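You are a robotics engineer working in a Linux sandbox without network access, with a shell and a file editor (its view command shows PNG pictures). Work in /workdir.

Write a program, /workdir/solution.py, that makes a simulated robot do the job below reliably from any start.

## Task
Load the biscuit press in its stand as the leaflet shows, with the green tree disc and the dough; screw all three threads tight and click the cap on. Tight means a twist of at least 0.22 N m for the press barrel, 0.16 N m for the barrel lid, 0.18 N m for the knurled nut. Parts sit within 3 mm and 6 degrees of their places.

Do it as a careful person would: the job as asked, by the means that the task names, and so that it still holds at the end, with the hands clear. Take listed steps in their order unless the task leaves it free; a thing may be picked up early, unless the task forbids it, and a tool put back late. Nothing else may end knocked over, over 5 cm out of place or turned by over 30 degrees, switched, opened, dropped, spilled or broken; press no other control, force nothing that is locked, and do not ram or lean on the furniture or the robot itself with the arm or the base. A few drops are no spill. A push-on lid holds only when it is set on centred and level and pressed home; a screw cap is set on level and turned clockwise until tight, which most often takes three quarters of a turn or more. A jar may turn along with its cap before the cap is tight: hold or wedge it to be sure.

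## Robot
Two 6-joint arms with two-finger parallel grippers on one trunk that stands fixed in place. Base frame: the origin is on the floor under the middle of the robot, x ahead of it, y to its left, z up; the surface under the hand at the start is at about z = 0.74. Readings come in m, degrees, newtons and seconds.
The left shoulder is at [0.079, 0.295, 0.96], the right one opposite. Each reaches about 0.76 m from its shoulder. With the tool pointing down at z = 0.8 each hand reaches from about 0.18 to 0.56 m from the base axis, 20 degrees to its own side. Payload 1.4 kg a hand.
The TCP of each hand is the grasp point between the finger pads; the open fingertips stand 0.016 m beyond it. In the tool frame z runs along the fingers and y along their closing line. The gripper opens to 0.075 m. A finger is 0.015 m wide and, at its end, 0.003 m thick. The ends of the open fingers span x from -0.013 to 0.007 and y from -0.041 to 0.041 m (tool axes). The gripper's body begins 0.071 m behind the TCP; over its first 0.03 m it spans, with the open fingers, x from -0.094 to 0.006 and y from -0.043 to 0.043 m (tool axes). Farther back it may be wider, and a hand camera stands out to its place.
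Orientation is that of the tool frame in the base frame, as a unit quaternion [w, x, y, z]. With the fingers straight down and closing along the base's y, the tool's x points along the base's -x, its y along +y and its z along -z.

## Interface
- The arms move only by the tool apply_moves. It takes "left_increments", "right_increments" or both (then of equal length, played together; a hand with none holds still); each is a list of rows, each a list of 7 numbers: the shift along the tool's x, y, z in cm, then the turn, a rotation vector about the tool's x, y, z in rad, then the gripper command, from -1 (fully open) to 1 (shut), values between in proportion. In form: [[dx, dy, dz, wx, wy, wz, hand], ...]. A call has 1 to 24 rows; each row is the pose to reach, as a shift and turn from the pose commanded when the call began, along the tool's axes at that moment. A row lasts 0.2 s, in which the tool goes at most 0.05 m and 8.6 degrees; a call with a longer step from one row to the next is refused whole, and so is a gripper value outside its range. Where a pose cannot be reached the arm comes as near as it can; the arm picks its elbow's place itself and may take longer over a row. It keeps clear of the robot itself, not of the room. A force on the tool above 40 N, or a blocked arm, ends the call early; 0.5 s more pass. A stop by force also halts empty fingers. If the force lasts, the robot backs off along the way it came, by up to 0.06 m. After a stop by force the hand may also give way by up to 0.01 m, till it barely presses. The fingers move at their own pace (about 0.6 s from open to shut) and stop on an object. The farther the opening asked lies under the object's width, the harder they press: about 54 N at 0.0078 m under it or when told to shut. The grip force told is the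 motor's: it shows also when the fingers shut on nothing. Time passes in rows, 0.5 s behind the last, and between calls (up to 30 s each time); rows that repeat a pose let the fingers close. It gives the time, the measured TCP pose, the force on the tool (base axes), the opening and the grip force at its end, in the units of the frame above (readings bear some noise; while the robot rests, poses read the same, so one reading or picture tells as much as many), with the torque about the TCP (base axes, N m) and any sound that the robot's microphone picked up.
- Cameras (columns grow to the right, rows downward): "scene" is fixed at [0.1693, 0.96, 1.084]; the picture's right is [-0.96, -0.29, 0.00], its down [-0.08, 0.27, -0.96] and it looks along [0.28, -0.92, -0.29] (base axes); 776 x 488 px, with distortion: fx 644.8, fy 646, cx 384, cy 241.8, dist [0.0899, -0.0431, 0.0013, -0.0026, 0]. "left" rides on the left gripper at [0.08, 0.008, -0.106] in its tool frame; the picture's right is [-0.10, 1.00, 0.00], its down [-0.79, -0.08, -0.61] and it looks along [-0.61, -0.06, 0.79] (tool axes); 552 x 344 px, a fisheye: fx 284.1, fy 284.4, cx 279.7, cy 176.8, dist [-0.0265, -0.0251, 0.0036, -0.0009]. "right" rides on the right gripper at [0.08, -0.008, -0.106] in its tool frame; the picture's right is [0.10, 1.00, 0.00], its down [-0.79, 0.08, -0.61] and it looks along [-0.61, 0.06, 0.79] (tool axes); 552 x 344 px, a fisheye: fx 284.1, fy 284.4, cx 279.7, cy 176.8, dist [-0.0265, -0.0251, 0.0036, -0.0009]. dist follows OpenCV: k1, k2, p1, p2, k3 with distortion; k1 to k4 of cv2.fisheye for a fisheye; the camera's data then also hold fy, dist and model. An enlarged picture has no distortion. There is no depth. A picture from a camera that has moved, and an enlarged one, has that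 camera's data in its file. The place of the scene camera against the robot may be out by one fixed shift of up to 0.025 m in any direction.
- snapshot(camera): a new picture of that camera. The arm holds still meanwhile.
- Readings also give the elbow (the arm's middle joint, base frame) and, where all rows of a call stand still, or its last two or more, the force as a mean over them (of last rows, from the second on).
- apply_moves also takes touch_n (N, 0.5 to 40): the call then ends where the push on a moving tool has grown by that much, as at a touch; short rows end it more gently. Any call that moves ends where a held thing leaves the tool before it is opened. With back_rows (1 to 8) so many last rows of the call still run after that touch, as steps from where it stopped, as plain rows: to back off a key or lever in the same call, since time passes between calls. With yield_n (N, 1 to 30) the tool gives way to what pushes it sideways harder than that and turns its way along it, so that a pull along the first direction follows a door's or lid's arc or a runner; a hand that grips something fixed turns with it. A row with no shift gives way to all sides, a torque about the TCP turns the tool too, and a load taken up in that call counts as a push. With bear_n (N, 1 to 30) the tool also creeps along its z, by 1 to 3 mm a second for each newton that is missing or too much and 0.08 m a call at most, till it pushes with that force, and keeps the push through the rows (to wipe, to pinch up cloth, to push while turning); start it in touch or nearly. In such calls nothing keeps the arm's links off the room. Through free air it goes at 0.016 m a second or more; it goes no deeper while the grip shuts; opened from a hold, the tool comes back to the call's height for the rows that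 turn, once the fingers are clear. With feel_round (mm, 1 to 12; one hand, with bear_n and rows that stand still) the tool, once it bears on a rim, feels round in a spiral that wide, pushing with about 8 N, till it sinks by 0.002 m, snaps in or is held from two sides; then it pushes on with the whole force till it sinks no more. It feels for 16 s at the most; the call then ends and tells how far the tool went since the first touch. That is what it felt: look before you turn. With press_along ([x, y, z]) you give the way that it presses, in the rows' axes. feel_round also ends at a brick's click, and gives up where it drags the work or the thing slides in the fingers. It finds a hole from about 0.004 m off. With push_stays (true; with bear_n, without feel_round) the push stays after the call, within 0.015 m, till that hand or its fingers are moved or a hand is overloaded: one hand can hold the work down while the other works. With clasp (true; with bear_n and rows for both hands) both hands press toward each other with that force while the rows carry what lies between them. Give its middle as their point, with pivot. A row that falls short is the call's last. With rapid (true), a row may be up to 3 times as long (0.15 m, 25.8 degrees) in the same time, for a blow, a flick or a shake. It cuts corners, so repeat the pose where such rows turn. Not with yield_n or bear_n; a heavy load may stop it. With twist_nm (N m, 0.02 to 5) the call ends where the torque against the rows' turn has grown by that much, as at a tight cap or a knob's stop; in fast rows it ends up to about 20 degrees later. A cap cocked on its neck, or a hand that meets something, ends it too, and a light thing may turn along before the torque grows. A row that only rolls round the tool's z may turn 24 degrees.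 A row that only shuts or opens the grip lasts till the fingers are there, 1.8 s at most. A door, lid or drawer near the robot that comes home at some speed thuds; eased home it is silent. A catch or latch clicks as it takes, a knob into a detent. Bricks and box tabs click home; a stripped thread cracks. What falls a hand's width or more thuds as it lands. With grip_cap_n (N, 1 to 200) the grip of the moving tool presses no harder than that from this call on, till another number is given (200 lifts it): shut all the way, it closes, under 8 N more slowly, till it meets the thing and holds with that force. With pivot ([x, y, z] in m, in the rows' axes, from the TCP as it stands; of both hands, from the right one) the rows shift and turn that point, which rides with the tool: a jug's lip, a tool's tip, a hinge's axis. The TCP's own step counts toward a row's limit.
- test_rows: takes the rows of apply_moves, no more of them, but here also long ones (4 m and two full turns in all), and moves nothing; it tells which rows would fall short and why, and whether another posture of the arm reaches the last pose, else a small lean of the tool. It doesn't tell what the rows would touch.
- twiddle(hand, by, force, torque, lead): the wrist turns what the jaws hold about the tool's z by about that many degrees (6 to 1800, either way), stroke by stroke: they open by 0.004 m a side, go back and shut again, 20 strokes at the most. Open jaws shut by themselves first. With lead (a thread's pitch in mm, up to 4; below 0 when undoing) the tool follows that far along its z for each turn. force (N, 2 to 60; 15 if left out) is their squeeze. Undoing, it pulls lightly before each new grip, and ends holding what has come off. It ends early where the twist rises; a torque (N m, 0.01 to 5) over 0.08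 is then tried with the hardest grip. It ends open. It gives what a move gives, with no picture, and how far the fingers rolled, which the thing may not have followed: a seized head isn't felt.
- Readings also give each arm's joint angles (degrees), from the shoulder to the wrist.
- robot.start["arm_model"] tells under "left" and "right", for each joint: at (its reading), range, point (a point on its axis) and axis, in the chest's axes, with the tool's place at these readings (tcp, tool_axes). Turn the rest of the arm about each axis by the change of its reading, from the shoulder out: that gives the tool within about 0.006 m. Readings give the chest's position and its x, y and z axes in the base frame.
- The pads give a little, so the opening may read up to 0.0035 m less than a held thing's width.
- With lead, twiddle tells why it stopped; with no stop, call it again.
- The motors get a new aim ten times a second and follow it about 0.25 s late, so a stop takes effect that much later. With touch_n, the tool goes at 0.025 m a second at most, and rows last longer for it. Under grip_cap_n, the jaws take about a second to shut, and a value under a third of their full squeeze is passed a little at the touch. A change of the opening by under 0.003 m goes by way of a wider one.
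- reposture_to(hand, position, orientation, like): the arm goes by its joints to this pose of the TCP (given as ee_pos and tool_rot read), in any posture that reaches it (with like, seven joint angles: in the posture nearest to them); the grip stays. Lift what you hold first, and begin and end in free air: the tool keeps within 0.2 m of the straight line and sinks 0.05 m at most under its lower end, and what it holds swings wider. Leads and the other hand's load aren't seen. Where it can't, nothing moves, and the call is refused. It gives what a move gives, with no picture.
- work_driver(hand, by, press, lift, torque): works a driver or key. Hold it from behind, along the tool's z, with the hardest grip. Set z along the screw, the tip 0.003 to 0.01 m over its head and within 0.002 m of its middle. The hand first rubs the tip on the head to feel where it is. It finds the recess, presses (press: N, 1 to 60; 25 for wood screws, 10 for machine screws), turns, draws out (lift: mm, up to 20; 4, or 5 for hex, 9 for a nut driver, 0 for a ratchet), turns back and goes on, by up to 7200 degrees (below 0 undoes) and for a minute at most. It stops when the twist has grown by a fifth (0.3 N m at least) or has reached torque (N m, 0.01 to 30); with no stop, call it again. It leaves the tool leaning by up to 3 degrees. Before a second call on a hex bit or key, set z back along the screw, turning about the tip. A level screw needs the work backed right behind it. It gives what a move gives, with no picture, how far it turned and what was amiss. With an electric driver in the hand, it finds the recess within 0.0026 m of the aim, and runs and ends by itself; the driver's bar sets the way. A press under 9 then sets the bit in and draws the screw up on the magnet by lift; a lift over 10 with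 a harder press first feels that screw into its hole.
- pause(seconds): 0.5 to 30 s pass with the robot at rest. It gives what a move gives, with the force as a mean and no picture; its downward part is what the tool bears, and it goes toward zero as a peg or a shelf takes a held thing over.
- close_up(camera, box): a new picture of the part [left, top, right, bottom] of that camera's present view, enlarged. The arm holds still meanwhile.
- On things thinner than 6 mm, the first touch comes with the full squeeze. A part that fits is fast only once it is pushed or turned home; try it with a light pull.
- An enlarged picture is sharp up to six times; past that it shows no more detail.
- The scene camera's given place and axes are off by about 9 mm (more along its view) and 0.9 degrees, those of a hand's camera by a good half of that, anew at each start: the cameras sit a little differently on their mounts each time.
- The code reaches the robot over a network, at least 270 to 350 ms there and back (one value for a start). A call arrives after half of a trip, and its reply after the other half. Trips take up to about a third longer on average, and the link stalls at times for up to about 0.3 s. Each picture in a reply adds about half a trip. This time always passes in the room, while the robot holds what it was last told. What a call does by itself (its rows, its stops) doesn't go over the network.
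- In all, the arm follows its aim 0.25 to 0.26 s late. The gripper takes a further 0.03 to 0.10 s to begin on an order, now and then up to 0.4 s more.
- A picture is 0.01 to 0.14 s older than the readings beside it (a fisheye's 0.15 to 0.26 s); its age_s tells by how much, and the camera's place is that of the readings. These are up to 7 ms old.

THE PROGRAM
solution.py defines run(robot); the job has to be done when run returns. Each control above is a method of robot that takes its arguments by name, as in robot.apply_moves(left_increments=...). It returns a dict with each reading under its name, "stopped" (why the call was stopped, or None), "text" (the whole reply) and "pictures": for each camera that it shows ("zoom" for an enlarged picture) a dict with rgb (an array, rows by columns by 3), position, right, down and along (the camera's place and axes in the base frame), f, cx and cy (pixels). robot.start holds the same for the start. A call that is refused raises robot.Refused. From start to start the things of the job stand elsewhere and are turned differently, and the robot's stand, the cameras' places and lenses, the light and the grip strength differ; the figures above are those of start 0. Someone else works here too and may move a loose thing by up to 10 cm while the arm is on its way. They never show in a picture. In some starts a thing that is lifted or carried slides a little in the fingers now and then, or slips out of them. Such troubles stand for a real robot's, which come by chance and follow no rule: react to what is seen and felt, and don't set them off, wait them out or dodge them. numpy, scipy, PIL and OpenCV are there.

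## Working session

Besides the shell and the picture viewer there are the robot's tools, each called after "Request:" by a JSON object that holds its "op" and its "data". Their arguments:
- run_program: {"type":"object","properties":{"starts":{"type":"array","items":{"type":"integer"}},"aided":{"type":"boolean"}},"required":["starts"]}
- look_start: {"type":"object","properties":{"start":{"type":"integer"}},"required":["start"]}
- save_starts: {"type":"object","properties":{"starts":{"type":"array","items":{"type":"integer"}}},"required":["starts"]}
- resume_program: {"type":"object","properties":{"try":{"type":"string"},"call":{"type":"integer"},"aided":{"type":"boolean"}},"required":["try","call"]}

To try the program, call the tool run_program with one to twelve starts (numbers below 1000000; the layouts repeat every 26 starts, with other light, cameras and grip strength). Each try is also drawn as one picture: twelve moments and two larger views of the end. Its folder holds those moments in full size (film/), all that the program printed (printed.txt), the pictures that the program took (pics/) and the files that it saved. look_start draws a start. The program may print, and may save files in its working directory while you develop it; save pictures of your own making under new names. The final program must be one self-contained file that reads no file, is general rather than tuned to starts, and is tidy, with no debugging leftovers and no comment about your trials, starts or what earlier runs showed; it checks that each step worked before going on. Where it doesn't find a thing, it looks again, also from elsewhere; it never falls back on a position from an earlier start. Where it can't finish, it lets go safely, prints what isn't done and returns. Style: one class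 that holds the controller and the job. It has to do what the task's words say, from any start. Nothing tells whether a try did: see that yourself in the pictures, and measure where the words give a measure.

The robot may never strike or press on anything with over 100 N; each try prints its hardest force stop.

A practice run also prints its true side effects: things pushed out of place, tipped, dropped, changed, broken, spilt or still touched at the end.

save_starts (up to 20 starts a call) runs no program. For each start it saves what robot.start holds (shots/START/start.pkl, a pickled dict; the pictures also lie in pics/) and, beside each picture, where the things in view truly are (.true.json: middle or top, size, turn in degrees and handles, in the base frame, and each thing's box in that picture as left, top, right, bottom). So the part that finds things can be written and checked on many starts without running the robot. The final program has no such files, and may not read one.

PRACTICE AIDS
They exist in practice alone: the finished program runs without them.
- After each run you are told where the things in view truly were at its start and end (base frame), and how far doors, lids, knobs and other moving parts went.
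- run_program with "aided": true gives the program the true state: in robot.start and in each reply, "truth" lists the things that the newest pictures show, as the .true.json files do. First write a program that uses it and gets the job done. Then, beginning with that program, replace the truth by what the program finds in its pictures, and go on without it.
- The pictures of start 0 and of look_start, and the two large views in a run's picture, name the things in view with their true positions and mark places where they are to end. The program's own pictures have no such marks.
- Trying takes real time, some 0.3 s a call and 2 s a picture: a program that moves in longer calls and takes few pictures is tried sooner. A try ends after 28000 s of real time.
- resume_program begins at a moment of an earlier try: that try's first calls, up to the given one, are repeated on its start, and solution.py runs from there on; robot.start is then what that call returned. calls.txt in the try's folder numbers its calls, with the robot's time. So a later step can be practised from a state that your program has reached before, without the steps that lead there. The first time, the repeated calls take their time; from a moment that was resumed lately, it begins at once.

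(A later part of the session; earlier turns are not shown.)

Request:
{"op": "run_program", "data": {"starts": [54,55,57,58,59,60,61,62,63,64,65,66], "aided": true}}

```text
start 54: the program ran to its end; ended at 68 s after 52 calls; force stops 0; side effects: none; picture: runs/024_start54/film.png
truly, at the start (base frame, m): filling stand middle [0.559, -0.082, 0.752], turned 12.0 degrees; disc ring middle [0.291, 0.077, 0.749], turned 6.0 degrees; tree disc middle [0.565, 0.187, 0.76], turned -95.0 degrees; chilled dough roll middle [0.283, 0.298, 0.778], turned -143.0 degrees; press plunger middle [0.594, -0.222, 0.807], turned -138.0 degrees; finger bar middle [0.38, 0.0, 0.744], turned -10.0 degrees; press barrel middle [0.452, 0.214, 0.785], turned -92.0 degrees; barrel lid middle [0.36, -0.142, 0.757], turned 153.0 degrees; knurled nut middle [0.387, -0.389, 0.746], turned 168.0 degrees; push cap middle [0.453, -0.213, 0.753], turned -80.0 degrees; dough coaster middle [0.322, 0.298, 0.743], turned -74.0 degrees; heart disc middle [0.558, 0.109, 0.76], turned -95.0 degrees; disc rest middle [0.565, 0.187, 0.749], turned -95.0 degrees; star disc middle [0.572, 0.265, 0.76], turned -95.0 degrees
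truly, at the end (base frame, m): filling stand middle [0.559, -0.082, 0.752], turned 12.0 degrees; disc ring middle [0.291, 0.077, 0.749], turned 6.0 degrees; tree disc middle [0.565, 0.187, 0.76], turned -95.0 degrees; chilled dough roll middle [0.283, 0.298, 0.778], turned -143.0 degrees; press plunger middle [0.594, -0.222, 0.807], turned -138.0 degrees; finger bar middle [0.38, 0.0, 0.744], turned -10.0 degrees; press barrel middle [0.452, 0.214, 0.785], turned -92.0 degrees; barrel lid middle [0.36, -0.142, 0.757], turned 153.0 degrees; knurled nut middle [0.387, -0.389, 0.746], turned 168.0 degrees; push cap middle [0.453, -0.213, 0.753], turned -80.0 degrees; dough coaster middle [0.322, 0.298, 0.743], turned -74.0 degrees; star disc middle [0.572, 0.265, 0.76], turned -95.0 degrees; disc rest middle [0.565, 0.187, 0.749], turned -95.0 degrees
calls 52 pics 21 real 66 in calls 64 9

start 55: the program ran to its end; ended at 76 s after 53 calls; force stops 0; side effects: none; picture: runs/024_start55/film.png
truly, at the start (base frame, m): filling stand middle [0.465, -0.032, 0.752], turned -90.0 degrees; disc ring middle [0.43, 0.133, 0.749], turned 175.0 degrees; tree disc middle [0.563, 0.214, 0.76], turned -89.0 degrees; chilled dough roll middle [0.459, 0.359, 0.778], turned 121.0 degrees; press plunger middle [0.619, -0.2, 0.807], turned 54.0 degrees; finger bar middle [0.384, -0.364, 0.744], turned 69.0 degrees; press barrel middle [0.636, 0.019, 0.785], turned 100.0 degrees; barrel lid middle [0.33, -0.235, 0.757], turned 68.0 degrees; knurled nut middle [0.493, -0.169, 0.746], turned -54.0 degrees; push cap middle [0.633, -0.297, 0.753], turned -157.0 degrees; heart disc middle [0.564, 0.136, 0.76], turned -89.0 degrees; dough coaster middle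 [0.451, 0.322, 0.743], turned -71.0 degrees; disc rest middle [0.563, 0.214, 0.749], turned -89.0 degrees; star disc middle [0.563, 0.292, 0.76], turned -89.0 degrees
truly, at the end (base frame, m): filling stand middle [0.465, -0.032, 0.752], turned -90.0 degrees; disc ring middle [0.43, 0.133, 0.749], turned 175.0 degrees; tree disc middle [0.563, 0.214, 0.76], turned -89.0 degrees; chilled dough roll middle [0.459, 0.359, 0.778], turned 121.0 degrees; press plunger middle [0.619, -0.2, 0.807], turned 54.0 degrees; finger bar middle [0.384, -0.364, 0.744], turned 69.0 degrees; press barrel middle [0.636, 0.019, 0.785], turned 100.0 degrees; barrel lid middle [0.33, -0.235, 0.757], turned 68.0 degrees; knurled nut middle [0.493, -0.169, 0.746], turned -54.0 degrees; push cap middle [0.633, -0.297, 0.753], turned -157.0 degrees; dough coaster middle [0.451, 0.322, 0.743], turned -71.0 degrees; star disc middle [0.563, 0.292, 0.76], turned -89.0 degrees; disc rest middle [0.563, 0.214, 0.749], turned -89.0 degrees
calls 53 pics 22 real 64 in calls 62 10

start 57: the program ran to its end; ended at 72 s after 52 calls; force stops 0; side effects: none; picture: runs/024_start57/film.png
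truly, at the start (base frame, m): filling stand middle [0.354, 0.041, 0.752], turned -120.0 degrees; disc ring middle [0.644, 0.292, 0.749], turned -164.0 degrees; tree disc middle [0.52, 0.31, 0.76], turned -90.0 degrees; chilled dough roll middle [0.361, 0.265, 0.772], turned -111.0 degrees; press plunger middle [0.497, -0.121, 0.807], turned 85.0 degrees; finger bar middle [0.382, -0.369, 0.744], turned 28.0 degrees; press barrel middle [0.282, 0.277, 0.785], turned -37.0 degrees; barrel lid middle [0.592, 0.093, 0.757], turned 70.0 degrees; knurled nut middle [0.501, -0.384, 0.746], turned -11.0 degrees; push cap middle [0.564, -0.01, 0.753], turned -20.0 degrees; heart disc middle [0.52, 0.232, 0.76], turned -90.0 degrees; disc rest middle [0.52, 0.31, 0.749], turned -90.0 degrees; dough coaster middle [0.35, 0.425, 0.743], turned -90.0 degrees; star disc middle [0.52, 0.388, 0.76], turned -90.0 degrees
truly, at the end (base frame, m): filling stand middle [0.354, 0.041, 0.752], turned -120.0 degrees; disc ring middle [0.644, 0.292, 0.749], turned -164.0 degrees; tree disc middle [0.52, 0.31, 0.76], turned -90.0 degrees; chilled dough roll middle [0.361, 0.265, 0.772], turned -111.0 degrees; press plunger middle [0.497, -0.121, 0.807], turned 85.0 degrees; finger bar middle [0.382, -0.369, 0.744], turned 28.0 degrees; press barrel middle [0.282, 0.277, 0.785], turned -37.0 degrees; barrel lid middle [0.592, 0.093, 0.757], turned 70.0 degrees; knurled nut middle [0.501, -0.384, 0.746], turned -11.0 degrees; push cap middle [0.564, -0.01, 0.753], turned -20.0 degrees; dough coaster middle [0.35, 0.425, 0.743], turned -90.0 degrees; star disc middle [0.52, 0.388, 0.76], turned -90.0 degrees; disc rest middle [0.52, 0.31, 0.749], turned -90.0 degrees; heart disc middle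 [0.52, 0.232, 0.76], turned -90.0 degrees
calls 52 pics 21 real 71 in calls 69 9

start 58: the program ran to its end; ended at 75 s after 53 calls; force stops 0; side effects: none; picture: runs/024_start58/film.png
truly, at the start (base frame, m): filling stand middle [0.467, 0.117, 0.752], turned 27.0 degrees; disc ring middle [0.365, 0.339, 0.749], turned 58.0 degrees; tree disc middle [0.565, 0.392, 0.76], turned -77.0 degrees; chilled dough roll middle [0.459, 0.338, 0.772], turned -53.0 degrees; press plunger middle [0.604, 0.088, 0.807], turned 147.0 degrees; finger bar middle [0.518, -0.135, 0.744], turned 53.0 degrees; press barrel middle [0.624, 0.212, 0.785], turned -17.0 degrees; barrel lid middle [0.423, -0.317, 0.757], turned -47.0 degrees; knurled nut middle [0.322, 0.018, 0.746], turned 71.0 degrees; push cap middle [0.351, -0.126, 0.753], turned 50.0 degrees; dough coaster middle [0.4, 0.475, 0.743], turned -90.0 degrees; heart disc middle [0.583, 0.316, 0.76], turned -77.0 degrees; disc rest middle [0.565, 0.392, 0.749], turned -77.0 degrees; star disc middle [0.548, 0.468, 0.76], turned -77.0 degrees
truly, at the end (base frame, m): filling stand middle [0.467, 0.117, 0.752], turned 27.0 degrees; disc ring middle [0.365, 0.339, 0.749], turned 58.0 degrees; tree disc middle [0.565, 0.392, 0.76], turned -77.0 degrees; chilled dough roll middle [0.459, 0.338, 0.772], turned -53.0 degrees; press plunger middle [0.604, 0.088, 0.807], turned 147.0 degrees; finger bar middle [0.518, -0.135, 0.744], turned 53.0 degrees; press barrel middle [0.624, 0.212, 0.785], turned -17.0 degrees; barrel lid middle [0.423, -0.317, 0.757], turned -47.0 degrees; knurled nut middle [0.322, 0.018, 0.746], turned 71.0 degrees; push cap middle [0.351, -0.126, 0.753], turned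 50.0 degrees; dough coaster middle [0.4, 0.475, 0.743], turned -90.0 degrees; star disc middle [0.548, 0.468, 0.76], turned -77.0 degrees; disc rest middle [0.565, 0.392, 0.749], turned -77.0 degrees; heart disc middle [0.583, 0.316, 0.76], turned -77.0 degrees
calls 53 pics 22 real 62 in calls 60 10

start 59: the program ran to its end; ended at 75 s after 53 calls; force stops 0; side effects: none; picture: runs/024_start59/film.png
truly, at the start (base frame, m): filling stand middle [0.507, -0.034, 0.752], turned -169.0 degrees; disc ring middle [0.339, 0.126, 0.749], turned -148.0 degrees; tree disc middle [0.561, 0.291, 0.76], turned -78.0 degrees; chilled dough roll middle [0.353, 0.26, 0.772], turned 164.0 degrees; press plunger middle [0.434, -0.419, 0.807], turned -153.0 degrees; finger bar middle [0.452, -0.184, 0.744], turned 5.0 degrees; press barrel middle [0.541, 0.109, 0.785], turned -98.0 degrees; barrel lid middle [0.574, -0.233, 0.757], turned -82.0 degrees; knurled nut middle [0.312, -0.179, 0.746], turned -142.0 degrees; push cap middle [0.321, -0.269, 0.753], turned -146.0 degrees; dough coaster middle [0.4, 0.375, 0.743], turned -90.0 degrees; heart disc middle [0.578, 0.215, 0.76], turned -78.0 degrees; disc rest middle [0.561, 0.291, 0.749], turned -78.0 degrees; star disc middle [0.545, 0.367, 0.76], turned -78.0 degrees
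truly, at the end (base frame, m): filling stand middle [0.507, -0.034, 0.752], turned -169.0 degrees; disc ring middle [0.339, 0.126, 0.749], turned -148.0 degrees; tree disc middle [0.561, 0.291, 0.76], turned -78.0 degrees; chilled dough roll middle [0.353, 0.26, 0.772], turned 164.0 degrees; press plunger middle [0.434, -0.419, 0.807], turned -153.0 degrees; finger bar middle [0.452, -0.184, 0.744], turned 5.0 degrees; press barrel middle [0.541, 0.109, 0.785], turned -98.0 degrees; barrel lid middle [0.574, -0.233, 0.757], turned -82.0 degrees; knurled nut middle [0.312, -0.179, 0.746], turned -142.0 degrees; push cap middle [0.321, -0.269, 0.753], turned -146.0 degrees; dough coaster middle [0.4, 0.375, 0.743], turned -90.0 degrees; star disc middle [0.545, 0.367, 0.76], turned -78.0 degrees; disc rest middle [0.561, 0.291, 0.749], turned -78.0 degrees; heart disc middle [0.578, 0.215, 0.76], turned -78.0 degrees
calls 53 pics 22 real 72 in calls 70 10

start 60: the program ran to its end; ended at 74 s after 53 calls; force stops 0; side effects: none; picture: runs/024_start60/film.png
truly, at the start (base frame, m): filling stand middle [0.52, -0.003, 0.752], turned 11.0 degrees; disc ring middle [0.393, 0.226, 0.749], turned -107.0 degrees; tree disc middle [0.522, 0.257, 0.76], turned -105.0 degrees; chilled dough roll middle [0.307, 0.224, 0.772], turned -54.0 degrees; press plunger middle [0.374, -0.224, 0.807], turned 52.0 degrees; finger bar middle [0.345, 0.012, 0.744], turned -33.0 degrees; press barrel middle [0.686, 0.071, 0.785], turned -77.0 degrees; barrel lid middle [0.364, 0.121, 0.757], turned 106.0 degrees; knurled nut middle [0.551, -0.205, 0.746], turned -60.0 degrees; push cap middle [0.525, -0.141, 0.753], turned -127.0 degrees; heart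 disc middle [0.502, 0.182, 0.76], turned -105.0 degrees; disc rest middle [0.522, 0.257, 0.749], turned -105.0 degrees; dough coaster middle [0.4, 0.375, 0.743], turned -90.0 degrees; star disc middle [0.543, 0.332, 0.76], turned -105.0 degrees
truly, at the end (base frame, m): filling stand middle [0.52, -0.003, 0.752], turned 11.0 degrees; disc ring middle [0.393, 0.226, 0.749], turned -107.0 degrees; tree disc middle [0.522, 0.257, 0.76], turned -105.0 degrees; chilled dough roll middle [0.307, 0.224, 0.772], turned -54.0 degrees; press plunger middle [0.374, -0.224, 0.807], turned 52.0 degrees; finger bar middle [0.345, 0.012, 0.744], turned -33.0 degrees; press barrel middle [0.686, 0.071, 0.785], turned -77.0 degrees; barrel lid middle [0.364, 0.121, 0.757], turned 106.0 degrees; knurled nut middle [0.551, -0.205, 0.746], turned -60.0 degrees; push cap middle [0.525, -0.141, 0.753], turned -127.0 degrees; dough coaster middle [0.4, 0.375, 0.743], turned -90.0 degrees; star disc middle [0.543, 0.332, 0.76], turned -105.0 degrees; disc rest middle [0.522, 0.257, 0.749], turned -105.0 degrees; heart disc middle [0.502, 0.182, 0.76], turned -105.0 degrees
calls 53 pics 22 real 74 in calls 71 10

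start 61: the program ran to its end; ended at 72 s after 51 calls; force stops 0; side effects: none; picture: runs/024_start61/film.png
truly, at the start (base frame, m): filling stand middle [0.373, 0.029, 0.752], turned -144.0 degrees; disc ring middle [0.236, 0.211, 0.749], turned 8.0 degrees; tree disc middle [0.481, 0.267, 0.76], turned -90.0 degrees; chilled dough roll middle [0.204, 0.443, 0.772], turned -57.0 degrees; press plunger middle [0.432, -0.18, 0.807], turned -154.0 degrees; finger bar middle [0.358, -0.353, 0.744], turned -83.0 degrees; press barrel middle [0.391, 0.406, 0.785], turned -83.0 degrees; barrel lid middle [0.279, -0.155, 0.757], turned -73.0 degrees; knurled nut middle [0.234, -0.231, 0.746], turned -60.0 degrees; push cap middle [0.524, -0.16, 0.753], turned 170.0 degrees; heart disc middle [0.481, 0.189, 0.76], turned -90.0 degrees; dough coaster middle [0.3, 0.375, 0.743], turned -90.0 degrees; disc rest middle [0.481, 0.267, 0.749], turned -90.0 degrees; star disc middle [0.48, 0.345, 0.76], turned -90.0 degrees
truly, at the end (base frame, m): filling stand middle [0.373, 0.029, 0.752], turned -144.0 degrees; disc ring middle [0.236, 0.211, 0.749], turned 8.0 degrees; tree disc middle [0.481, 0.267, 0.76], turned -90.0 degrees; chilled dough roll middle [0.204, 0.443, 0.772], turned -57.0 degrees; press plunger middle [0.432, -0.18, 0.807], turned -154.0 degrees; finger bar middle [0.358, -0.353, 0.744], turned -83.0 degrees; press barrel middle [0.391, 0.406, 0.785], turned -83.0 degrees; barrel lid middle [0.279, -0.155, 0.757], turned -73.0 degrees; knurled nut middle [0.234, -0.231, 0.746], turned -60.0 degrees; push cap middle [0.524, -0.16, 0.753], turned 170.0 degrees; dough coaster middle [0.3, 0.375, 0.743], turned -90.0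 degrees; star disc middle [0.48, 0.345, 0.76], turned -90.0 degrees; disc rest middle [0.481, 0.267, 0.749], turned -90.0 degrees; heart disc middle [0.481, 0.189, 0.76], turned -90.0 degrees
calls 51 pics 20 real 69 in calls 67 8

start 62: the program ran to its end; ended at 74 s after 53 calls; force stops 0; side effects: none; picture: runs/024_start62/film.png
truly, at the start (base frame, m): filling stand middle [0.475, -0.027, 0.752], turned -27.0 degrees; disc ring middle [0.626, -0.045, 0.749], turned -40.0 degrees; tree disc middle [0.624, 0.221, 0.76], turned -86.0 degrees; chilled dough roll middle [0.311, 0.208, 0.772], turned -26.0 degrees; press plunger middle [0.631, 0.043, 0.807], turned -150.0 degrees; finger bar middle [0.526, -0.382, 0.744], turned 110.0 degrees; press barrel middle [0.475, 0.144, 0.785], turned -68.0 degrees; barrel lid middle [0.335, -0.197, 0.757], turned 65.0 degrees; knurled nut middle [0.436, -0.239, 0.746], turned 156.0 degrees; push cap middle [0.558, -0.226, 0.753], turned 166.0 degrees; dough coaster middle [0.4, 0.375, 0.743], turned -90.0 degrees; heart disc middle [0.629, 0.144, 0.76], turned -86.0 degrees; disc rest middle [0.624, 0.221, 0.749], turned -86.0 degrees; star disc middle [0.619, 0.299, 0.76], turned -86.0 degrees
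truly, at the end (base frame, m): filling stand middle [0.475, -0.027, 0.752], turned -27.0 degrees; disc ring middle [0.626, -0.045, 0.749], turned -40.0 degrees; tree disc middle [0.624, 0.221, 0.76], turned -86.0 degrees; chilled dough roll middle [0.311, 0.208, 0.772], turned -26.0 degrees; press plunger middle [0.631, 0.043, 0.807], turned -150.0 degrees; finger bar middle [0.526, -0.382, 0.744], turned 110.0 degrees; press barrel middle [0.475, 0.144, 0.785], turned -68.0 degrees; barrel lid middle [0.335, -0.197, 0.757], turned 65.0 degrees; knurled nut middle [0.436, -0.239, 0.746], turned 156.0 degrees; push cap middle [0.558, -0.226, 0.753], turned 166.0 degrees; dough coaster middle [0.4, 0.375, 0.743], turned -90.0 degrees; star disc middle [0.619, 0.299, 0.76], turned -86.0 degrees
calls 53 pics 22 real 76 in calls 74 10

start 63: the program ran to its end; ended at 71 s after 53 calls; force stops 0; side effects: none; picture: runs/024_start63/film.png
truly, at the start (base frame, m): filling stand middle [0.444, 0.018, 0.752], turned 90.0 degrees; disc ring middle [0.371, -0.129, 0.749], turned -175.0 degrees; tree disc middle [0.574, 0.254, 0.76], turned -101.0 degrees; chilled dough roll middle [0.426, 0.222, 0.772], turned -67.0 degrees; press plunger middle [0.558, -0.206, 0.807], turned -179.0 degrees; finger bar middle [0.405, -0.352, 0.744], turned 136.0 degrees; press barrel middle [0.334, 0.204, 0.785], turned 127.0 degrees; barrel lid middle [0.283, 0.073, 0.757], turned -37.0 degrees; knurled nut middle [0.293, -0.205, 0.746], turned 46.0 degrees; push cap middle [0.586, -0.03, 0.753], turned -93.0 degrees; heart disc middle [0.559, 0.178, 0.76], turned -101.0 degrees; dough coaster middle [0.35, 0.375, 0.743], turned -90.0 degrees; disc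 rest middle [0.574, 0.254, 0.749], turned -101.0 degrees; star disc middle [0.59, 0.331, 0.76], turned -101.0 degrees
truly, at the end (base frame, m): filling stand middle [0.444, 0.018, 0.752], turned 90.0 degrees; disc ring middle [0.371, -0.129, 0.749], turned -175.0 degrees; tree disc middle [0.574, 0.254, 0.76], turned -101.0 degrees; chilled dough roll middle [0.426, 0.222, 0.772], turned -67.0 degrees; press plunger middle [0.558, -0.206, 0.807], turned -179.0 degrees; finger bar middle [0.405, -0.352, 0.744], turned 136.0 degrees; press barrel middle [0.334, 0.204, 0.785], turned 127.0 degrees; barrel lid middle [0.283, 0.073, 0.757], turned -37.0 degrees; knurled nut middle [0.293, -0.205, 0.746], turned 46.0 degrees; push cap middle [0.586, -0.03, 0.753], turned -93.0 degrees; dough coaster middle [0.35, 0.375, 0.743], turned -90.0 degrees; star disc middle [0.59, 0.331, 0.76], turned -101.0 degrees; disc rest middle [0.574, 0.254, 0.749], turned -101.0 degrees; heart disc middle [0.559, 0.178, 0.76], turned -101.0 degrees
calls 53 pics 22 real 70 in calls 68 10

start 64: the program ran to its end; ended at 75 s after 52 calls; force stops 0; side effects: none; picture: runs/024_start64/film.png
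truly, at the start (base frame, m): filling stand middle [0.527, 0.046, 0.752], turned 35.0 degrees; disc ring middle [0.242, 0.108, 0.749], turned -139.0 degrees; tree disc middle [0.338, 0.245, 0.76], turned -38.0 degrees; chilled dough roll middle [0.36, -0.042, 0.772], turned 122.0 degrees; press plunger middle [0.519, -0.13, 0.807], turned 11.0 degrees; finger bar middle [0.754, -0.304, 0.744], turned 64.0 degrees; press barrel middle [0.5, 0.213, 0.785], turned -54.0 degrees; barrel lid middle [0.529, -0.243, 0.757], turned 101.0 degrees; knurled nut middle [0.685, -0.214, 0.746], turned 110.0 degrees; push cap middle [0.406, -0.152, 0.753], turned -76.0 degrees; heart disc middle [0.4, 0.197, 0.76], turned -38.0 degrees; disc rest middle [0.338, 0.245, 0.749], turned -38.0 degrees; star disc middle [0.277, 0.294, 0.76], turned -38.0 degrees; dough coaster middle [0.159, 0.194, 0.743], turned -45.0 degrees; biscuit press leaflet middle [0.644, 0.32, 0.873], turned -48.0 degrees
truly, at the end (base frame, m): filling stand middle [0.527, 0.046, 0.752], turned 35.0 degrees; disc ring middle [0.242, 0.108, 0.749], turned -139.0 degrees; tree disc middle [0.338, 0.245, 0.76], turned -38.0 degrees; chilled dough roll middle [0.36, -0.042, 0.772], turned 122.0 degrees; press plunger middle [0.519, -0.13, 0.807], turned 11.0 degrees; finger bar middle [0.754, -0.304, 0.744], turned 64.0 degrees; press barrel middle [0.5, 0.213, 0.785], turned -54.0 degrees; barrel lid middle [0.529, -0.243, 0.757], turned 101.0 degrees; knurled nut middle [0.685, -0.214, 0.746], turned 110.0 degrees; push cap middle [0.406, -0.152, 0.753], turned -76.0 degrees; star disc middle [0.277, 0.294, 0.76], turned -38.0 degrees; disc rest middle [0.338, 0.245, 0.749], turned -38.0 degrees; heart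 disc middle [0.4, 0.197, 0.76], turned -38.0 degrees; dough coaster middle [0.159, 0.194, 0.743], turned -45.0 degrees; biscuit press leaflet middle [0.644, 0.32, 0.873], turned -48.0 degrees
calls 52 pics 21 real 72 in calls 70 9

start 65: the program ran to its end; ended at 72 s after 52 calls; force stops 0; side effects: none; picture: runs/024_start65/film.png
truly, at the start (base frame, m): filling stand middle [0.426, 0.029, 0.752], turned -6.0 degrees; disc ring middle [0.584, 0.007, 0.749], turned -159.0 degrees; tree disc middle [0.475, 0.257, 0.76], turned -99.0 degrees; chilled dough roll middle [0.276, 0.268, 0.772], turned -7.0 degrees; press plunger middle [0.648, -0.122, 0.807], turned -86.0 degrees; finger bar middle [0.454, -0.299, 0.744], turned 175.0 degrees; press barrel middle [0.577, 0.272, 0.785], turned 103.0 degrees; barrel lid middle [0.314, 0.187, 0.757], turned -139.0 degrees; knurled nut middle [0.398, -0.177, 0.746], turned -139.0 degrees; push cap middle [0.622, -0.207, 0.753], turned -147.0 degrees; heart disc middle [0.462, 0.18, 0.76], turned -99.0 degrees; disc rest middle [0.475, 0.257, 0.749], turned -99.0 degrees; star disc middle [0.487, 0.333, 0.76], turned -99.0 degrees; dough coaster middle [0.35, 0.425, 0.743], turned -90.0 degrees
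truly, at the end (base frame, m): filling stand middle [0.426, 0.029, 0.752], turned -6.0 degrees; disc ring middle [0.584, 0.007, 0.749], turned -159.0 degrees; tree disc middle [0.475, 0.257, 0.76], turned -99.0 degrees; chilled dough roll middle [0.276, 0.268, 0.772], turned -7.0 degrees; press plunger middle [0.648, -0.122, 0.807], turned -86.0 degrees; finger bar middle [0.454, -0.299, 0.744], turned 175.0 degrees; press barrel middle [0.577, 0.272, 0.785], turned 103.0 degrees; barrel lid middle [0.314, 0.187, 0.757], turned -139.0 degrees; knurled nut middle [0.398, -0.177, 0.746], turned -139.0 degrees; push cap middle [0.622, -0.207, 0.753], turned -147.0 degrees; dough coaster middle [0.35, 0.425, 0.743], turned -90.0 degrees; star disc middle [0.487, 0.333, 0.76], turned -99.0 degrees; disc rest middle [0.475, 0.257, 0.749], turned -99.0 degrees; heart disc middle [0.462, 0.18, 0.76], turned -99.0 degrees
calls 52 pics 21 real 62 in calls 60 9

start 66: the program ran to its end; ended at 78 s after 52 calls; force stops 0; side effects: none; picture: runs/024_start66/film.png
truly, at the start (base frame, m): filling stand middle [0.423, 0.158, 0.752], turned 80.0 degrees; disc ring middle [0.503, 0.326, 0.749], turned 36.0 degrees; tree disc middle [0.72, 0.36, 0.76], turned -93.0 degrees; chilled dough roll middle [0.362, 0.535, 0.772], turned -143.0 degrees; press plunger middle [0.453, -0.046, 0.807], turned -81.0 degrees; finger bar middle [0.486, -0.232, 0.744], turned -175.0 degrees; press barrel middle [0.653, 0.169, 0.785], turned -143.0 degrees; barrel lid middle [0.554, 0.19, 0.757], turned -159.0 degrees; knurled nut middle [0.368, -0.099, 0.746], turned 75.0 degrees; push cap middle [0.546, -0.037, 0.753], turned 178.0 degrees; dough coaster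 middle [0.45, 0.475, 0.743], turned -90.0 degrees
truly, at the end (base frame, m): filling stand middle [0.423, 0.158, 0.752], turned 80.0 degrees; disc ring middle [0.503, 0.326, 0.749], turned 36.0 degrees; tree disc middle [0.72, 0.36, 0.76], turned -93.0 degrees; chilled dough roll middle [0.362, 0.535, 0.772], turned -143.0 degrees; press plunger middle [0.453, -0.046, 0.807], turned -81.0 degrees; finger bar middle [0.486, -0.232, 0.744], turned -175.0 degrees; press barrel middle [0.653, 0.169, 0.785], turned -143.0 degrees; barrel lid middle [0.554, 0.19, 0.757], turned -159.0 degrees; knurled nut middle [0.368, -0.099, 0.746], turned 75.0 degrees; push cap middle [0.546, -0.037, 0.753], turned 178.0 degrees; dough coaster middle [0.45, 0.475, 0.743], turned -90.0 degrees
calls 52 pics 21 real 65 in calls 63 9
```

Request:
{"op": "run_program", "data": {"starts": [67,68,69,70,71,72,73,74,75,76,77], "aided": true}}

```text
start 67: the program ran to its end; ended at 78 s after 53 calls; force stops 0; side effects: none; picture: runs/025_start67/film.png
truly, at the start (base frame, m): filling stand middle [0.324, 0.039, 0.752], turned -10.0 degrees; disc ring middle [0.301, 0.241, 0.749], turned 159.0 degrees; tree disc middle [0.436, 0.314, 0.76], turned -107.0 degrees; chilled dough roll middle [0.383, 0.52, 0.772], turned -127.0 degrees; press plunger middle [0.517, -0.25, 0.807], turned 65.0 degrees; finger bar middle [0.493, -0.023, 0.744], turned -77.0 degrees; press barrel middle [0.575, 0.094, 0.785], turned 89.0 degrees; barrel lid middle [0.336, -0.13, 0.757], turned -34.0 degrees; knurled nut middle [0.216, -0.178, 0.746], turned 122.0 degrees; push cap middle [0.459, -0.135, 0.753], turned 41.0 degrees; heart disc middle [0.413, 0.239, 0.76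], turned -107.0 degrees; disc rest middle [0.436, 0.314, 0.749], turned -107.0 degrees; star disc middle [0.458, 0.388, 0.76], turned -107.0 degrees; dough coaster middle [0.3, 0.425, 0.743], turned -90.0 degrees
truly, at the end (base frame, m): filling stand middle [0.324, 0.039, 0.752], turned -10.0 degrees; disc ring middle [0.301, 0.241, 0.749], turned 159.0 degrees; tree disc middle [0.436, 0.314, 0.76], turned -107.0 degrees; chilled dough roll middle [0.383, 0.52, 0.772], turned -127.0 degrees; press plunger middle [0.517, -0.25, 0.807], turned 65.0 degrees; finger bar middle [0.493, -0.023, 0.744], turned -77.0 degrees; press barrel middle [0.575, 0.094, 0.785], turned 89.0 degrees; barrel lid middle [0.336, -0.13, 0.757], turned -34.0 degrees; knurled nut middle [0.216, -0.178, 0.746], turned 122.0 degrees; push cap middle [0.459, -0.135, 0.753], turned 41.0 degrees; dough coaster middle [0.3, 0.425, 0.743], turned -90.0 degrees; star disc middle [0.458, 0.388, 0.76], turned -107.0 degrees; heart disc middle [0.413, 0.239, 0.76], turned -107.0 degrees; disc rest middle [0.436, 0.314, 0.749], turned -107.0 degrees
calls 53 pics 22 real 73 in calls 70 10

start 68: the program ran to its end; ended at 71 s after 52 calls; force stops 0; side effects: none; picture: runs/025_start68/film.png
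truly, at the start (base frame, m): filling stand middle [0.4, 0.029, 0.752], turned 47.0 degrees; disc ring middle [0.277, 0.241, 0.749], turned -178.0 degrees; tree disc middle [0.508, 0.319, 0.76], turned -90.0 degrees; chilled dough roll middle [0.387, 0.514, 0.772], turned -31.0 degrees; press plunger middle [0.596, 0.135, 0.807], turned 140.0 degrees; finger bar middle [0.603, 0.057, 0.744], turned 173.0 degrees; press barrel middle [0.399, 0.221, 0.785], turned -138.0 degrees; barrel lid middle [0.358, -0.134, 0.757], turned 65.0 degrees; knurled nut middle [0.472, -0.269, 0.746], turned 114.0 degrees; push cap middle [0.562, -0.273, 0.753], turned 79.0 degrees; heart disc middle [0.508, 0.241, 0.76], turned -90.0 degrees; disc rest middle [0.508, 0.319, 0.749], turned -90.0 degrees; dough coaster middle [0.35, 0.425, 0.743], turned -90.0 degrees; star disc middle [0.508, 0.397, 0.76], turned -90.0 degrees
truly, at the end (base frame, m): filling stand middle [0.4, 0.029, 0.752], turned 47.0 degrees; disc ring middle [0.277, 0.241, 0.749], turned -178.0 degrees; tree disc middle [0.508, 0.319, 0.76], turned -90.0 degrees; chilled dough roll middle [0.387, 0.514, 0.772], turned -31.0 degrees; press plunger middle [0.596, 0.135, 0.807], turned 140.0 degrees; finger bar middle [0.603, 0.057, 0.744], turned 173.0 degrees; press barrel middle [0.399, 0.221, 0.785], turned -138.0 degrees; barrel lid middle [0.358, -0.134, 0.757], turned 65.0 degrees; knurled nut middle [0.472, -0.269, 0.746], turned 114.0 degrees; push cap middle [0.562, -0.273, 0.753], turned 79.0 degrees; dough coaster middle [0.35, 0.425, 0.743], turned -90.0 degrees; star disc middle [0.508, 0.397, 0.76], turned -90.0 degrees; disc rest middle [0.508, 0.319, 0.749], turned -90.0 degrees; heart disc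 middle [0.508, 0.241, 0.76], turned -90.0 degrees
calls 52 pics 21 real 58 in calls 56 9

start 69: the program ran to its end; ended at 76 s after 52 calls; force stops 0; side effects: none; picture: runs/025_start69/film.png
truly, at the start (base frame, m): filling stand middle [0.524, -0.142, 0.752], turned -75.0 degrees; disc ring middle [0.435, 0.003, 0.749], turned 133.0 degrees; tree disc middle [0.559, 0.178, 0.76], turned -82.0 degrees; chilled dough roll middle [0.326, 0.335, 0.772], turned -170.0 degrees; press plunger middle [0.394, -0.343, 0.807], turned 22.0 degrees; finger bar middle [0.544, -0.396, 0.744], turned 90.0 degrees; press barrel middle [0.362, -0.162, 0.785], turned 72.0 degrees; barrel lid middle [0.35, -0.424, 0.757], turned 17.0 degrees; knurled nut middle [0.637, -0.288, 0.746], turned 108.0 degrees; push cap middle [0.734, -0.331, 0.753], turned 140.0 degrees; dough coaster middle [0.4, 0.275, 0.743], turned -90.0 degrees; star disc middle [0.549, 0.256, 0.76], turned -82.0 degrees; disc rest middle [0.559, 0.178, 0.749], turned -82.0 degrees
truly, at the end (base frame, m): filling stand middle [0.524, -0.142, 0.752], turned -75.0 degrees; disc ring middle [0.435, 0.003, 0.749], turned 133.0 degrees; tree disc middle [0.559, 0.178, 0.76], turned -82.0 degrees; chilled dough roll middle [0.326, 0.335, 0.772], turned -170.0 degrees; press plunger middle [0.394, -0.343, 0.807], turned 22.0 degrees; finger bar middle [0.544, -0.396, 0.744], turned 90.0 degrees; press barrel middle [0.362, -0.162, 0.785], turned 72.0 degrees; barrel lid middle [0.35, -0.424, 0.757], turned 17.0 degrees; knurled nut middle [0.637, -0.288, 0.746], turned 108.0 degrees; push cap middle [0.734, -0.331, 0.753], turned 140.0 degrees; dough coaster middle [0.4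, 0.275, 0.743], turned -90.0 degrees; star disc middle [0.549, 0.256, 0.76], turned -82.0 degrees
calls 52 pics 21 real 67 in calls 64 9

start 70: the program ran to its end; ended at 75 s after 53 calls; force stops 0; side effects: none; picture: runs/025_start70/film.png
truly, at the start (base frame, m): filling stand middle [0.362, 0.1, 0.752], turned -176.0 degrees; disc ring middle [0.444, -0.086, 0.749], turned 61.0 degrees; tree disc middle [0.591, 0.113, 0.76], turned -95.0 degrees; chilled dough roll middle [0.313, 0.284, 0.772], turned 35.0 degrees; press plunger middle [0.474, 0.006, 0.807], turned 97.0 degrees; finger bar middle [0.376, -0.477, 0.744], turned -150.0 degrees; press barrel middle [0.491, 0.191, 0.785], turned -27.0 degrees; barrel lid middle [0.639, -0.303, 0.757], turned 89.0 degrees; knurled nut middle [0.511, -0.303, 0.746], turned -47.0 degrees; push cap middle [0.649, -0.1, 0.753], turned -5.0 degrees; dough coaster middle [0.4, 0.275, 0.743], turned -90.0 degrees; heart disc middle [0.584, 0.036, 0.76], turned -95.0 degrees; star disc middle [0.597, 0.191, 0.76], turned -95.0 degrees; disc rest middle [0.591, 0.113, 0.749], turned -95.0 degrees
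truly, at the end (base frame, m): filling stand middle [0.362, 0.1, 0.752], turned -176.0 degrees; disc ring middle [0.444, -0.086, 0.749], turned 61.0 degrees; tree disc middle [0.591, 0.113, 0.76], turned -95.0 degrees; chilled dough roll middle [0.313, 0.284, 0.772], turned 35.0 degrees; press plunger middle [0.474, 0.006, 0.807], turned 97.0 degrees; finger bar middle [0.376, -0.477, 0.744], turned -150.0 degrees; press barrel middle [0.491, 0.191, 0.785], turned -27.0 degrees; barrel lid middle [0.639, -0.303, 0.757], turned 89.0 degrees; knurled nut middle [0.511, -0.303, 0.746], turned -47.0 degrees; push cap middle [0.649, -0.1, 0.753], turned -5.0 degrees; dough coaster middle [0.4, 0.275, 0.743], turned -90.0 degrees
calls 53 pics 22 real 68 in calls 66 10

start 71: the program ran to its end; ended at 70 s after 53 calls; force stops 0; side effects: none; picture: runs/025_start71/film.png
truly, at the start (base frame, m): filling stand middle [0.388, 0.042, 0.752], turned 102.0 degrees; disc ring middle [0.392, 0.225, 0.749], turned 47.0 degrees; tree disc middle [0.574, 0.248, 0.76], turned -83.0 degrees; chilled dough roll middle [0.439, 0.451, 0.758], turned -30.0 degrees; press plunger middle [0.302, -0.157, 0.807], turned -160.0 degrees; finger bar middle [0.407, -0.279, 0.744], turned -131.0 degrees; press barrel middle [0.301, 0.201, 0.785], turned -64.0 degrees; barrel lid middle [0.593, -0.01, 0.757], turned -164.0 degrees; knurled nut middle [0.315, -0.25, 0.746], turned 163.0 degrees; push cap middle [0.468, -0.145, 0.753], turned -154.0 degrees; dough coaster middle [0.392, 0.371, 0.743], turned -75.0 degrees; heart disc middle [0.583, 0.17, 0.76], turned -83.0 degrees; disc rest middle [0.574, 0.248, 0.749], turned -83.0 degrees; star disc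 middle [0.565, 0.325, 0.76], turned -83.0 degrees
truly, at the end (base frame, m): filling stand middle [0.388, 0.042, 0.752], turned 102.0 degrees; disc ring middle [0.392, 0.225, 0.749], turned 47.0 degrees; tree disc middle [0.574, 0.248, 0.76], turned -83.0 degrees; chilled dough roll middle [0.439, 0.451, 0.758], turned -30.0 degrees; press plunger middle [0.302, -0.157, 0.807], turned -160.0 degrees; finger bar middle [0.407, -0.279, 0.744], turned -131.0 degrees; press barrel middle [0.301, 0.201, 0.785], turned -64.0 degrees; barrel lid middle [0.593, -0.01, 0.757], turned -164.0 degrees; knurled nut middle [0.315, -0.25, 0.746], turned 163.0 degrees; push cap middle [0.468, -0.145, 0.753], turned -154.0 degrees; dough coaster middle [0.392, 0.371, 0.743], turned -75.0 degrees; star disc middle [0.565, 0.325, 0.76], turned -83.0 degrees; disc rest middle [0.574, 0.248, 0.749], turned -83.0 degrees
calls 53 pics 22 real 66 in calls 64 10

start 72: the program ran to its end; ended at 75 s after 53 calls; force stops 0; side effects: none; picture: runs/025_start72/film.png
truly, at the start (base frame, m): filling stand middle [0.459, -0.099, 0.752], turned -176.0 degrees; disc ring middle [0.364, 0.044, 0.749], turned -66.0 degrees; tree disc middle [0.57, 0.16, 0.76], turned -90.0 degrees; chilled dough roll middle [0.493, 0.33, 0.772], turned 112.0 degrees; press plunger middle [0.314, -0.141, 0.807], turned -30.0 degrees; finger bar middle [0.377, -0.459, 0.744], turned -55.0 degrees; press barrel middle [0.476, 0.047, 0.785], turned -158.0 degrees; barrel lid middle [0.428, -0.266, 0.757], turned 145.0 degrees; knurled nut middle [0.319, -0.253, 0.746], turned 78.0 degrees; push cap middle [0.407, -0.341, 0.753], turned 175.0 degrees; dough coaster middle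 [0.4, 0.275, 0.743], turned -90.0 degrees; star disc middle [0.57, 0.238, 0.76], turned -90.0 degrees; biscuit press leaflet middle [0.727, -0.168, 0.873], turned -88.0 degrees; heart disc middle [0.57, 0.082, 0.76], turned -90.0 degrees; disc rest middle [0.57, 0.16, 0.749], turned -90.0 degrees
truly, at the end (base frame, m): filling stand middle [0.459, -0.099, 0.752], turned -176.0 degrees; disc ring middle [0.364, 0.044, 0.749], turned -66.0 degrees; tree disc middle [0.57, 0.16, 0.76], turned -90.0 degrees; chilled dough roll middle [0.493, 0.33, 0.772], turned 112.0 degrees; press plunger middle [0.314, -0.141, 0.807], turned -30.0 degrees; finger bar middle [0.377, -0.459, 0.744], turned -55.0 degrees; press barrel middle [0.476, 0.047, 0.785], turned -158.0 degrees; barrel lid middle [0.428, -0.266, 0.757], turned 145.0 degrees; knurled nut middle [0.319, -0.253, 0.746], turned 78.0 degrees; push cap middle [0.407, -0.341, 0.753], turned 175.0 degrees; dough coaster middle [0.4, 0.275, 0.743], turned -90.0 degrees; star disc middle [0.57, 0.238, 0.76], turned -90.0 degrees
calls 53 pics 22 real 69 in calls 67 10

start 73: the program ran to its end; ended at 72 s after 53 calls; force stops 0; side effects: none; picture: runs/025_start73/film.png
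truly, at the start (base frame, m): filling stand middle [0.6, -0.064, 0.752], turned -97.0 degrees; disc ring middle [0.343, 0.071, 0.749], turned 178.0 degrees; tree disc middle [0.501, 0.171, 0.76], turned -94.0 degrees; chilled dough roll middle [0.656, 0.157, 0.772], turned 101.0 degrees; press plunger middle [0.323, -0.109, 0.807], turned 69.0 degrees; finger bar middle [0.518, -0.356, 0.744], turned 7.0 degrees; press barrel middle [0.362, 0.372, 0.785], turned 113.0 degrees; barrel lid middle [0.472, -0.009, 0.757], turned 4.0 degrees; knurled nut middle [0.352, -0.448, 0.746], turned 9.0 degrees; push cap middle [0.626, -0.343, 0.753], turned 124.0 degrees; dough coaster middle [0.4, 0.275, 0.743], turned -90.0 degrees; heart disc middle [0.495, 0.093, 0.76], turned -94.0 degrees; star disc middle [0.506, 0.249, 0.76], turned -94.0 degrees; disc rest middle [0.501, 0.171, 0.749], turned -94.0 degrees
truly, at the end (base frame, m): filling stand middle [0.6, -0.064, 0.752], turned -97.0 degrees; disc ring middle [0.343, 0.071, 0.749], turned 178.0 degrees; tree disc middle [0.501, 0.171, 0.76], turned -94.0 degrees; chilled dough roll middle [0.656, 0.157, 0.772], turned 101.0 degrees; press plunger middle [0.323, -0.109, 0.807], turned 69.0 degrees; finger bar middle [0.518, -0.356, 0.744], turned 7.0 degrees; press barrel middle [0.362, 0.372, 0.785], turned 113.0 degrees; barrel lid middle [0.472, -0.009, 0.757], turned 4.0 degrees; knurled nut middle [0.352, -0.448, 0.746], turned 9.0 degrees; push cap middle [0.626, -0.343, 0.753], turned 124.0 degrees; dough coaster middle [0.4, 0.275, 0.743], turned -90.0 degrees; star disc middle [0.506, 0.249, 0.76], turned -94.0 degrees; disc rest middle [0.501, 0.171, 0.749], turned -94.0 degrees
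calls 53 pics 22 real 68 in calls 65 10

start 74: the program ran to its end; ended at 77 s after 53 calls; force stops 0; side effects: none; picture: runs/025_start74/film.png
truly, at the start (base frame, m): filling stand middle [0.405, -0.061, 0.752], turned 72.0 degrees; disc ring middle [0.444, 0.172, 0.749], turned 20.0 degrees; tree disc middle [0.579, 0.194, 0.76], turned -95.0 degrees; chilled dough roll middle [0.338, 0.324, 0.772], turned 160.0 degrees; press plunger middle [0.669, 0.057, 0.807], turned -31.0 degrees; finger bar middle [0.425, -0.381, 0.744], turned -50.0 degrees; press barrel middle [0.559, -0.014, 0.785], turned -102.0 degrees; barrel lid middle [0.555, -0.472, 0.757], turned 82.0 degrees; knurled nut middle [0.365, -0.27, 0.746], turned 155.0 degrees; push cap middle [0.554, -0.214, 0.753], turned 69.0 degrees; dough coaster middle [0.4, 0.275, 0.743], turned -90.0 degrees; star disc middle [0.586, 0.272, 0.76], turned -95.0 degrees
truly, at the end (base frame, m): filling stand middle [0.405, -0.061, 0.752], turned 72.0 degrees; disc ring middle [0.444, 0.172, 0.749], turned 20.0 degrees; tree disc middle [0.579, 0.194, 0.76], turned -95.0 degrees; chilled dough roll middle [0.338, 0.324, 0.772], turned 160.0 degrees; press plunger middle [0.669, 0.057, 0.807], turned -31.0 degrees; finger bar middle [0.425, -0.381, 0.744], turned -50.0 degrees; press barrel middle [0.559, -0.014, 0.785], turned -102.0 degrees; barrel lid middle [0.555, -0.472, 0.757], turned 82.0 degrees; knurled nut middle [0.365, -0.27, 0.746], turned 155.0 degrees; push cap middle [0.554, -0.214, 0.753], turned 69.0 degrees; dough coaster middle [0.4, 0.275, 0.743], turned -90.0 degrees; star disc middle [0.586, 0.272, 0.76], turned -95.0 degrees; disc rest middle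 [0.579, 0.194, 0.749], turned -95.0 degrees
calls 53 pics 22 real 62 in calls 60 10

start 75: the program ran to its end; ended at 75 s after 51 calls; force stops 0; side effects: none; picture: runs/025_start75/film.png
truly, at the start (base frame, m): filling stand middle [0.387, 0.12, 0.752], turned 7.0 degrees; disc ring middle [0.22, 0.244, 0.749], turned -165.0 degrees; tree disc middle [0.41, 0.347, 0.76], turned -101.0 degrees; chilled dough roll middle [0.316, 0.297, 0.758], turned 39.0 degrees; press plunger middle [0.468, -0.233, 0.807], turned -20.0 degrees; finger bar middle [0.388, -0.061, 0.744], turned 70.0 degrees; press barrel middle [0.316, 0.237, 0.785], turned 2.0 degrees; barrel lid middle [0.257, 0.051, 0.757], turned -92.0 degrees; knurled nut middle [0.587, -0.227, 0.746], turned -133.0 degrees; push cap middle [0.228, -0.088, 0.753], turned 142.0 degrees; heart disc middle [0.395, 0.271, 0.76], turned -101.0 degrees; disc rest middle [0.41, 0.347, 0.749], turned -101.0 degrees; dough coaster middle [0.258, 0.38, 0.743], turned -113.0 degrees; star disc middle [0.425, 0.424, 0.76], turned -101.0 degrees; biscuit press leaflet middle [0.66, 0.213, 0.873], turned -99.0 degrees
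truly, at the end (base frame, m): filling stand middle [0.387, 0.12, 0.752], turned 7.0 degrees; disc ring middle [0.22, 0.244, 0.749], turned -165.0 degrees; tree disc middle [0.41, 0.347, 0.76], turned -101.0 degrees; chilled dough roll middle [0.316, 0.297, 0.758], turned 39.0 degrees; press plunger middle [0.468, -0.233, 0.807], turned -20.0 degrees; finger bar middle [0.388, -0.061, 0.744], turned 70.0 degrees; press barrel middle [0.316, 0.237, 0.785], turned 2.0 degrees; barrel lid middle [0.257, 0.051, 0.757], turned -92.0 degrees; knurled nut middle [0.587, -0.227, 0.746], turned -133.0 degrees; push cap middle [0.228, -0.088, 0.753], turned 142.0 degrees; dough coaster middle [0.258, 0.38, 0.743], turned -113.0 degrees; heart disc middle [0.395, 0.271, 0.76], turned -101.0 degrees; star disc middle [0.425, 0.424, 0.76], turned -101.0 degrees; disc rest middle [0.41, 0.347, 0.749], turned -101.0 degrees; biscuit press leaflet middle [0.66, 0.213, 0.873], turned -99.0 degrees
calls 51 pics 20 real 67 in calls 65 8

start 76: the program ran to its end; ended at 68 s after 51 calls; force stops 0; side effects: none; picture: runs/025_start76/film.png
truly, at the start (base frame, m): filling stand middle [0.634, 0.028, 0.752], turned 34.0 degrees; disc ring middle [0.431, -0.069, 0.749], turned 37.0 degrees; tree disc middle [0.659, 0.283, 0.76], turned -110.0 degrees; chilled dough roll middle [0.531, 0.445, 0.772], turned 172.0 degrees; press plunger middle [0.463, 0.125, 0.807], turned -102.0 degrees; finger bar middle [0.672, -0.389, 0.744], turned -39.0 degrees; press barrel middle [0.392, 0.225, 0.785], turned 14.0 degrees; barrel lid middle [0.376, -0.171, 0.757], turned 10.0 degrees; knurled nut middle [0.452, -0.203, 0.746], turned 63.0 degrees; push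 cap middle [0.385, -0.29, 0.753], turned 115.0 degrees; dough coaster middle [0.45, 0.375, 0.743], turned -90.0 degrees; heart disc middle [0.632, 0.209, 0.76], turned -110.0 degrees; disc rest middle [0.659, 0.283, 0.749], turned -110.0 degrees; star disc middle [0.685, 0.356, 0.76], turned -110.0 degrees
truly, at the end (base frame, m): filling stand middle [0.634, 0.028, 0.752], turned 34.0 degrees; disc ring middle [0.431, -0.069, 0.749], turned 37.0 degrees; tree disc middle [0.659, 0.283, 0.76], turned -110.0 degrees; chilled dough roll middle [0.531, 0.445, 0.772], turned 172.0 degrees; press plunger middle [0.463, 0.125, 0.807], turned -102.0 degrees; finger bar middle [0.672, -0.389, 0.744], turned -39.0 degrees; press barrel middle [0.392, 0.225, 0.785], turned 14.0 degrees; barrel lid middle [0.376, -0.171, 0.757], turned 10.0 degrees; knurled nut middle [0.452, -0.203, 0.746], turned 63.0 degrees; push cap middle [0.385, -0.29, 0.753], turned 115.0 degrees; dough coaster middle [0.45, 0.375, 0.743], turned -90.0 degrees
calls 51 pics 20 real 57 in calls 55 8

start 77: the program ran to its end; ended at 72 s after 53 calls; force stops 0; side effects: none; picture: runs/025_start77/film.png
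truly, at the start (base frame, m): filling stand middle [0.543, 0.035, 0.752], turned -133.0 degrees; disc ring middle [0.375, 0.113, 0.749], turned -58.0 degrees; tree disc middle [0.598, 0.315, 0.76], turned -73.0 degrees; chilled dough roll middle [0.386, 0.261, 0.772], turned -76.0 degrees; press plunger middle [0.29, -0.238, 0.807], turned -110.0 degrees; finger bar middle [0.548, -0.229, 0.744], turned 16.0 degrees; press barrel middle [0.3, 0.239, 0.785], turned 60.0 degrees; barrel lid middle [0.332, -0.041, 0.757], turned -116.0 degrees; knurled nut middle [0.507, -0.311, 0.746], turned -149.0 degrees; push cap middle [0.381, -0.125, 0.753], turned 96.0 degrees; dough coaster middle [0.35, 0.425, 0.743], turned -90.0 degrees; heart disc middle [0.621, 0.241, 0.76], turned -73.0 degrees; disc rest middle [0.598, 0.315, 0.749], turned -73.0 degrees; star disc middle [0.575, 0.39, 0.76], turned -73.0 degrees
truly, at the end (base frame, m): filling stand middle [0.543, 0.035, 0.752], turned -133.0 degrees; disc ring middle [0.375, 0.113, 0.749], turned -58.0 degrees; tree disc middle [0.598, 0.315, 0.76], turned -73.0 degrees; chilled dough roll middle [0.386, 0.261, 0.772], turned -76.0 degrees; press plunger middle [0.29, -0.238, 0.807], turned -110.0 degrees; finger bar middle [0.548, -0.229, 0.744], turned 16.0 degrees; press barrel middle [0.3, 0.239, 0.785], turned 60.0 degrees; barrel lid middle [0.332, -0.041, 0.757], turned -116.0 degrees; knurled nut middle [0.507, -0.311, 0.746], turned -149.0 degrees; push cap middle [0.381, -0.125, 0.753], turned 96.0 degrees; dough coaster middle [0.35, 0.425, 0.743], turned -90.0 degrees; star disc middle [0.575, 0.39, 0.76], turned -73.0 degrees; disc rest middle [0.598, 0.315, 0.749], turned -73.0 degrees
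calls 53 pics 22 real 69 in calls 66 10
```

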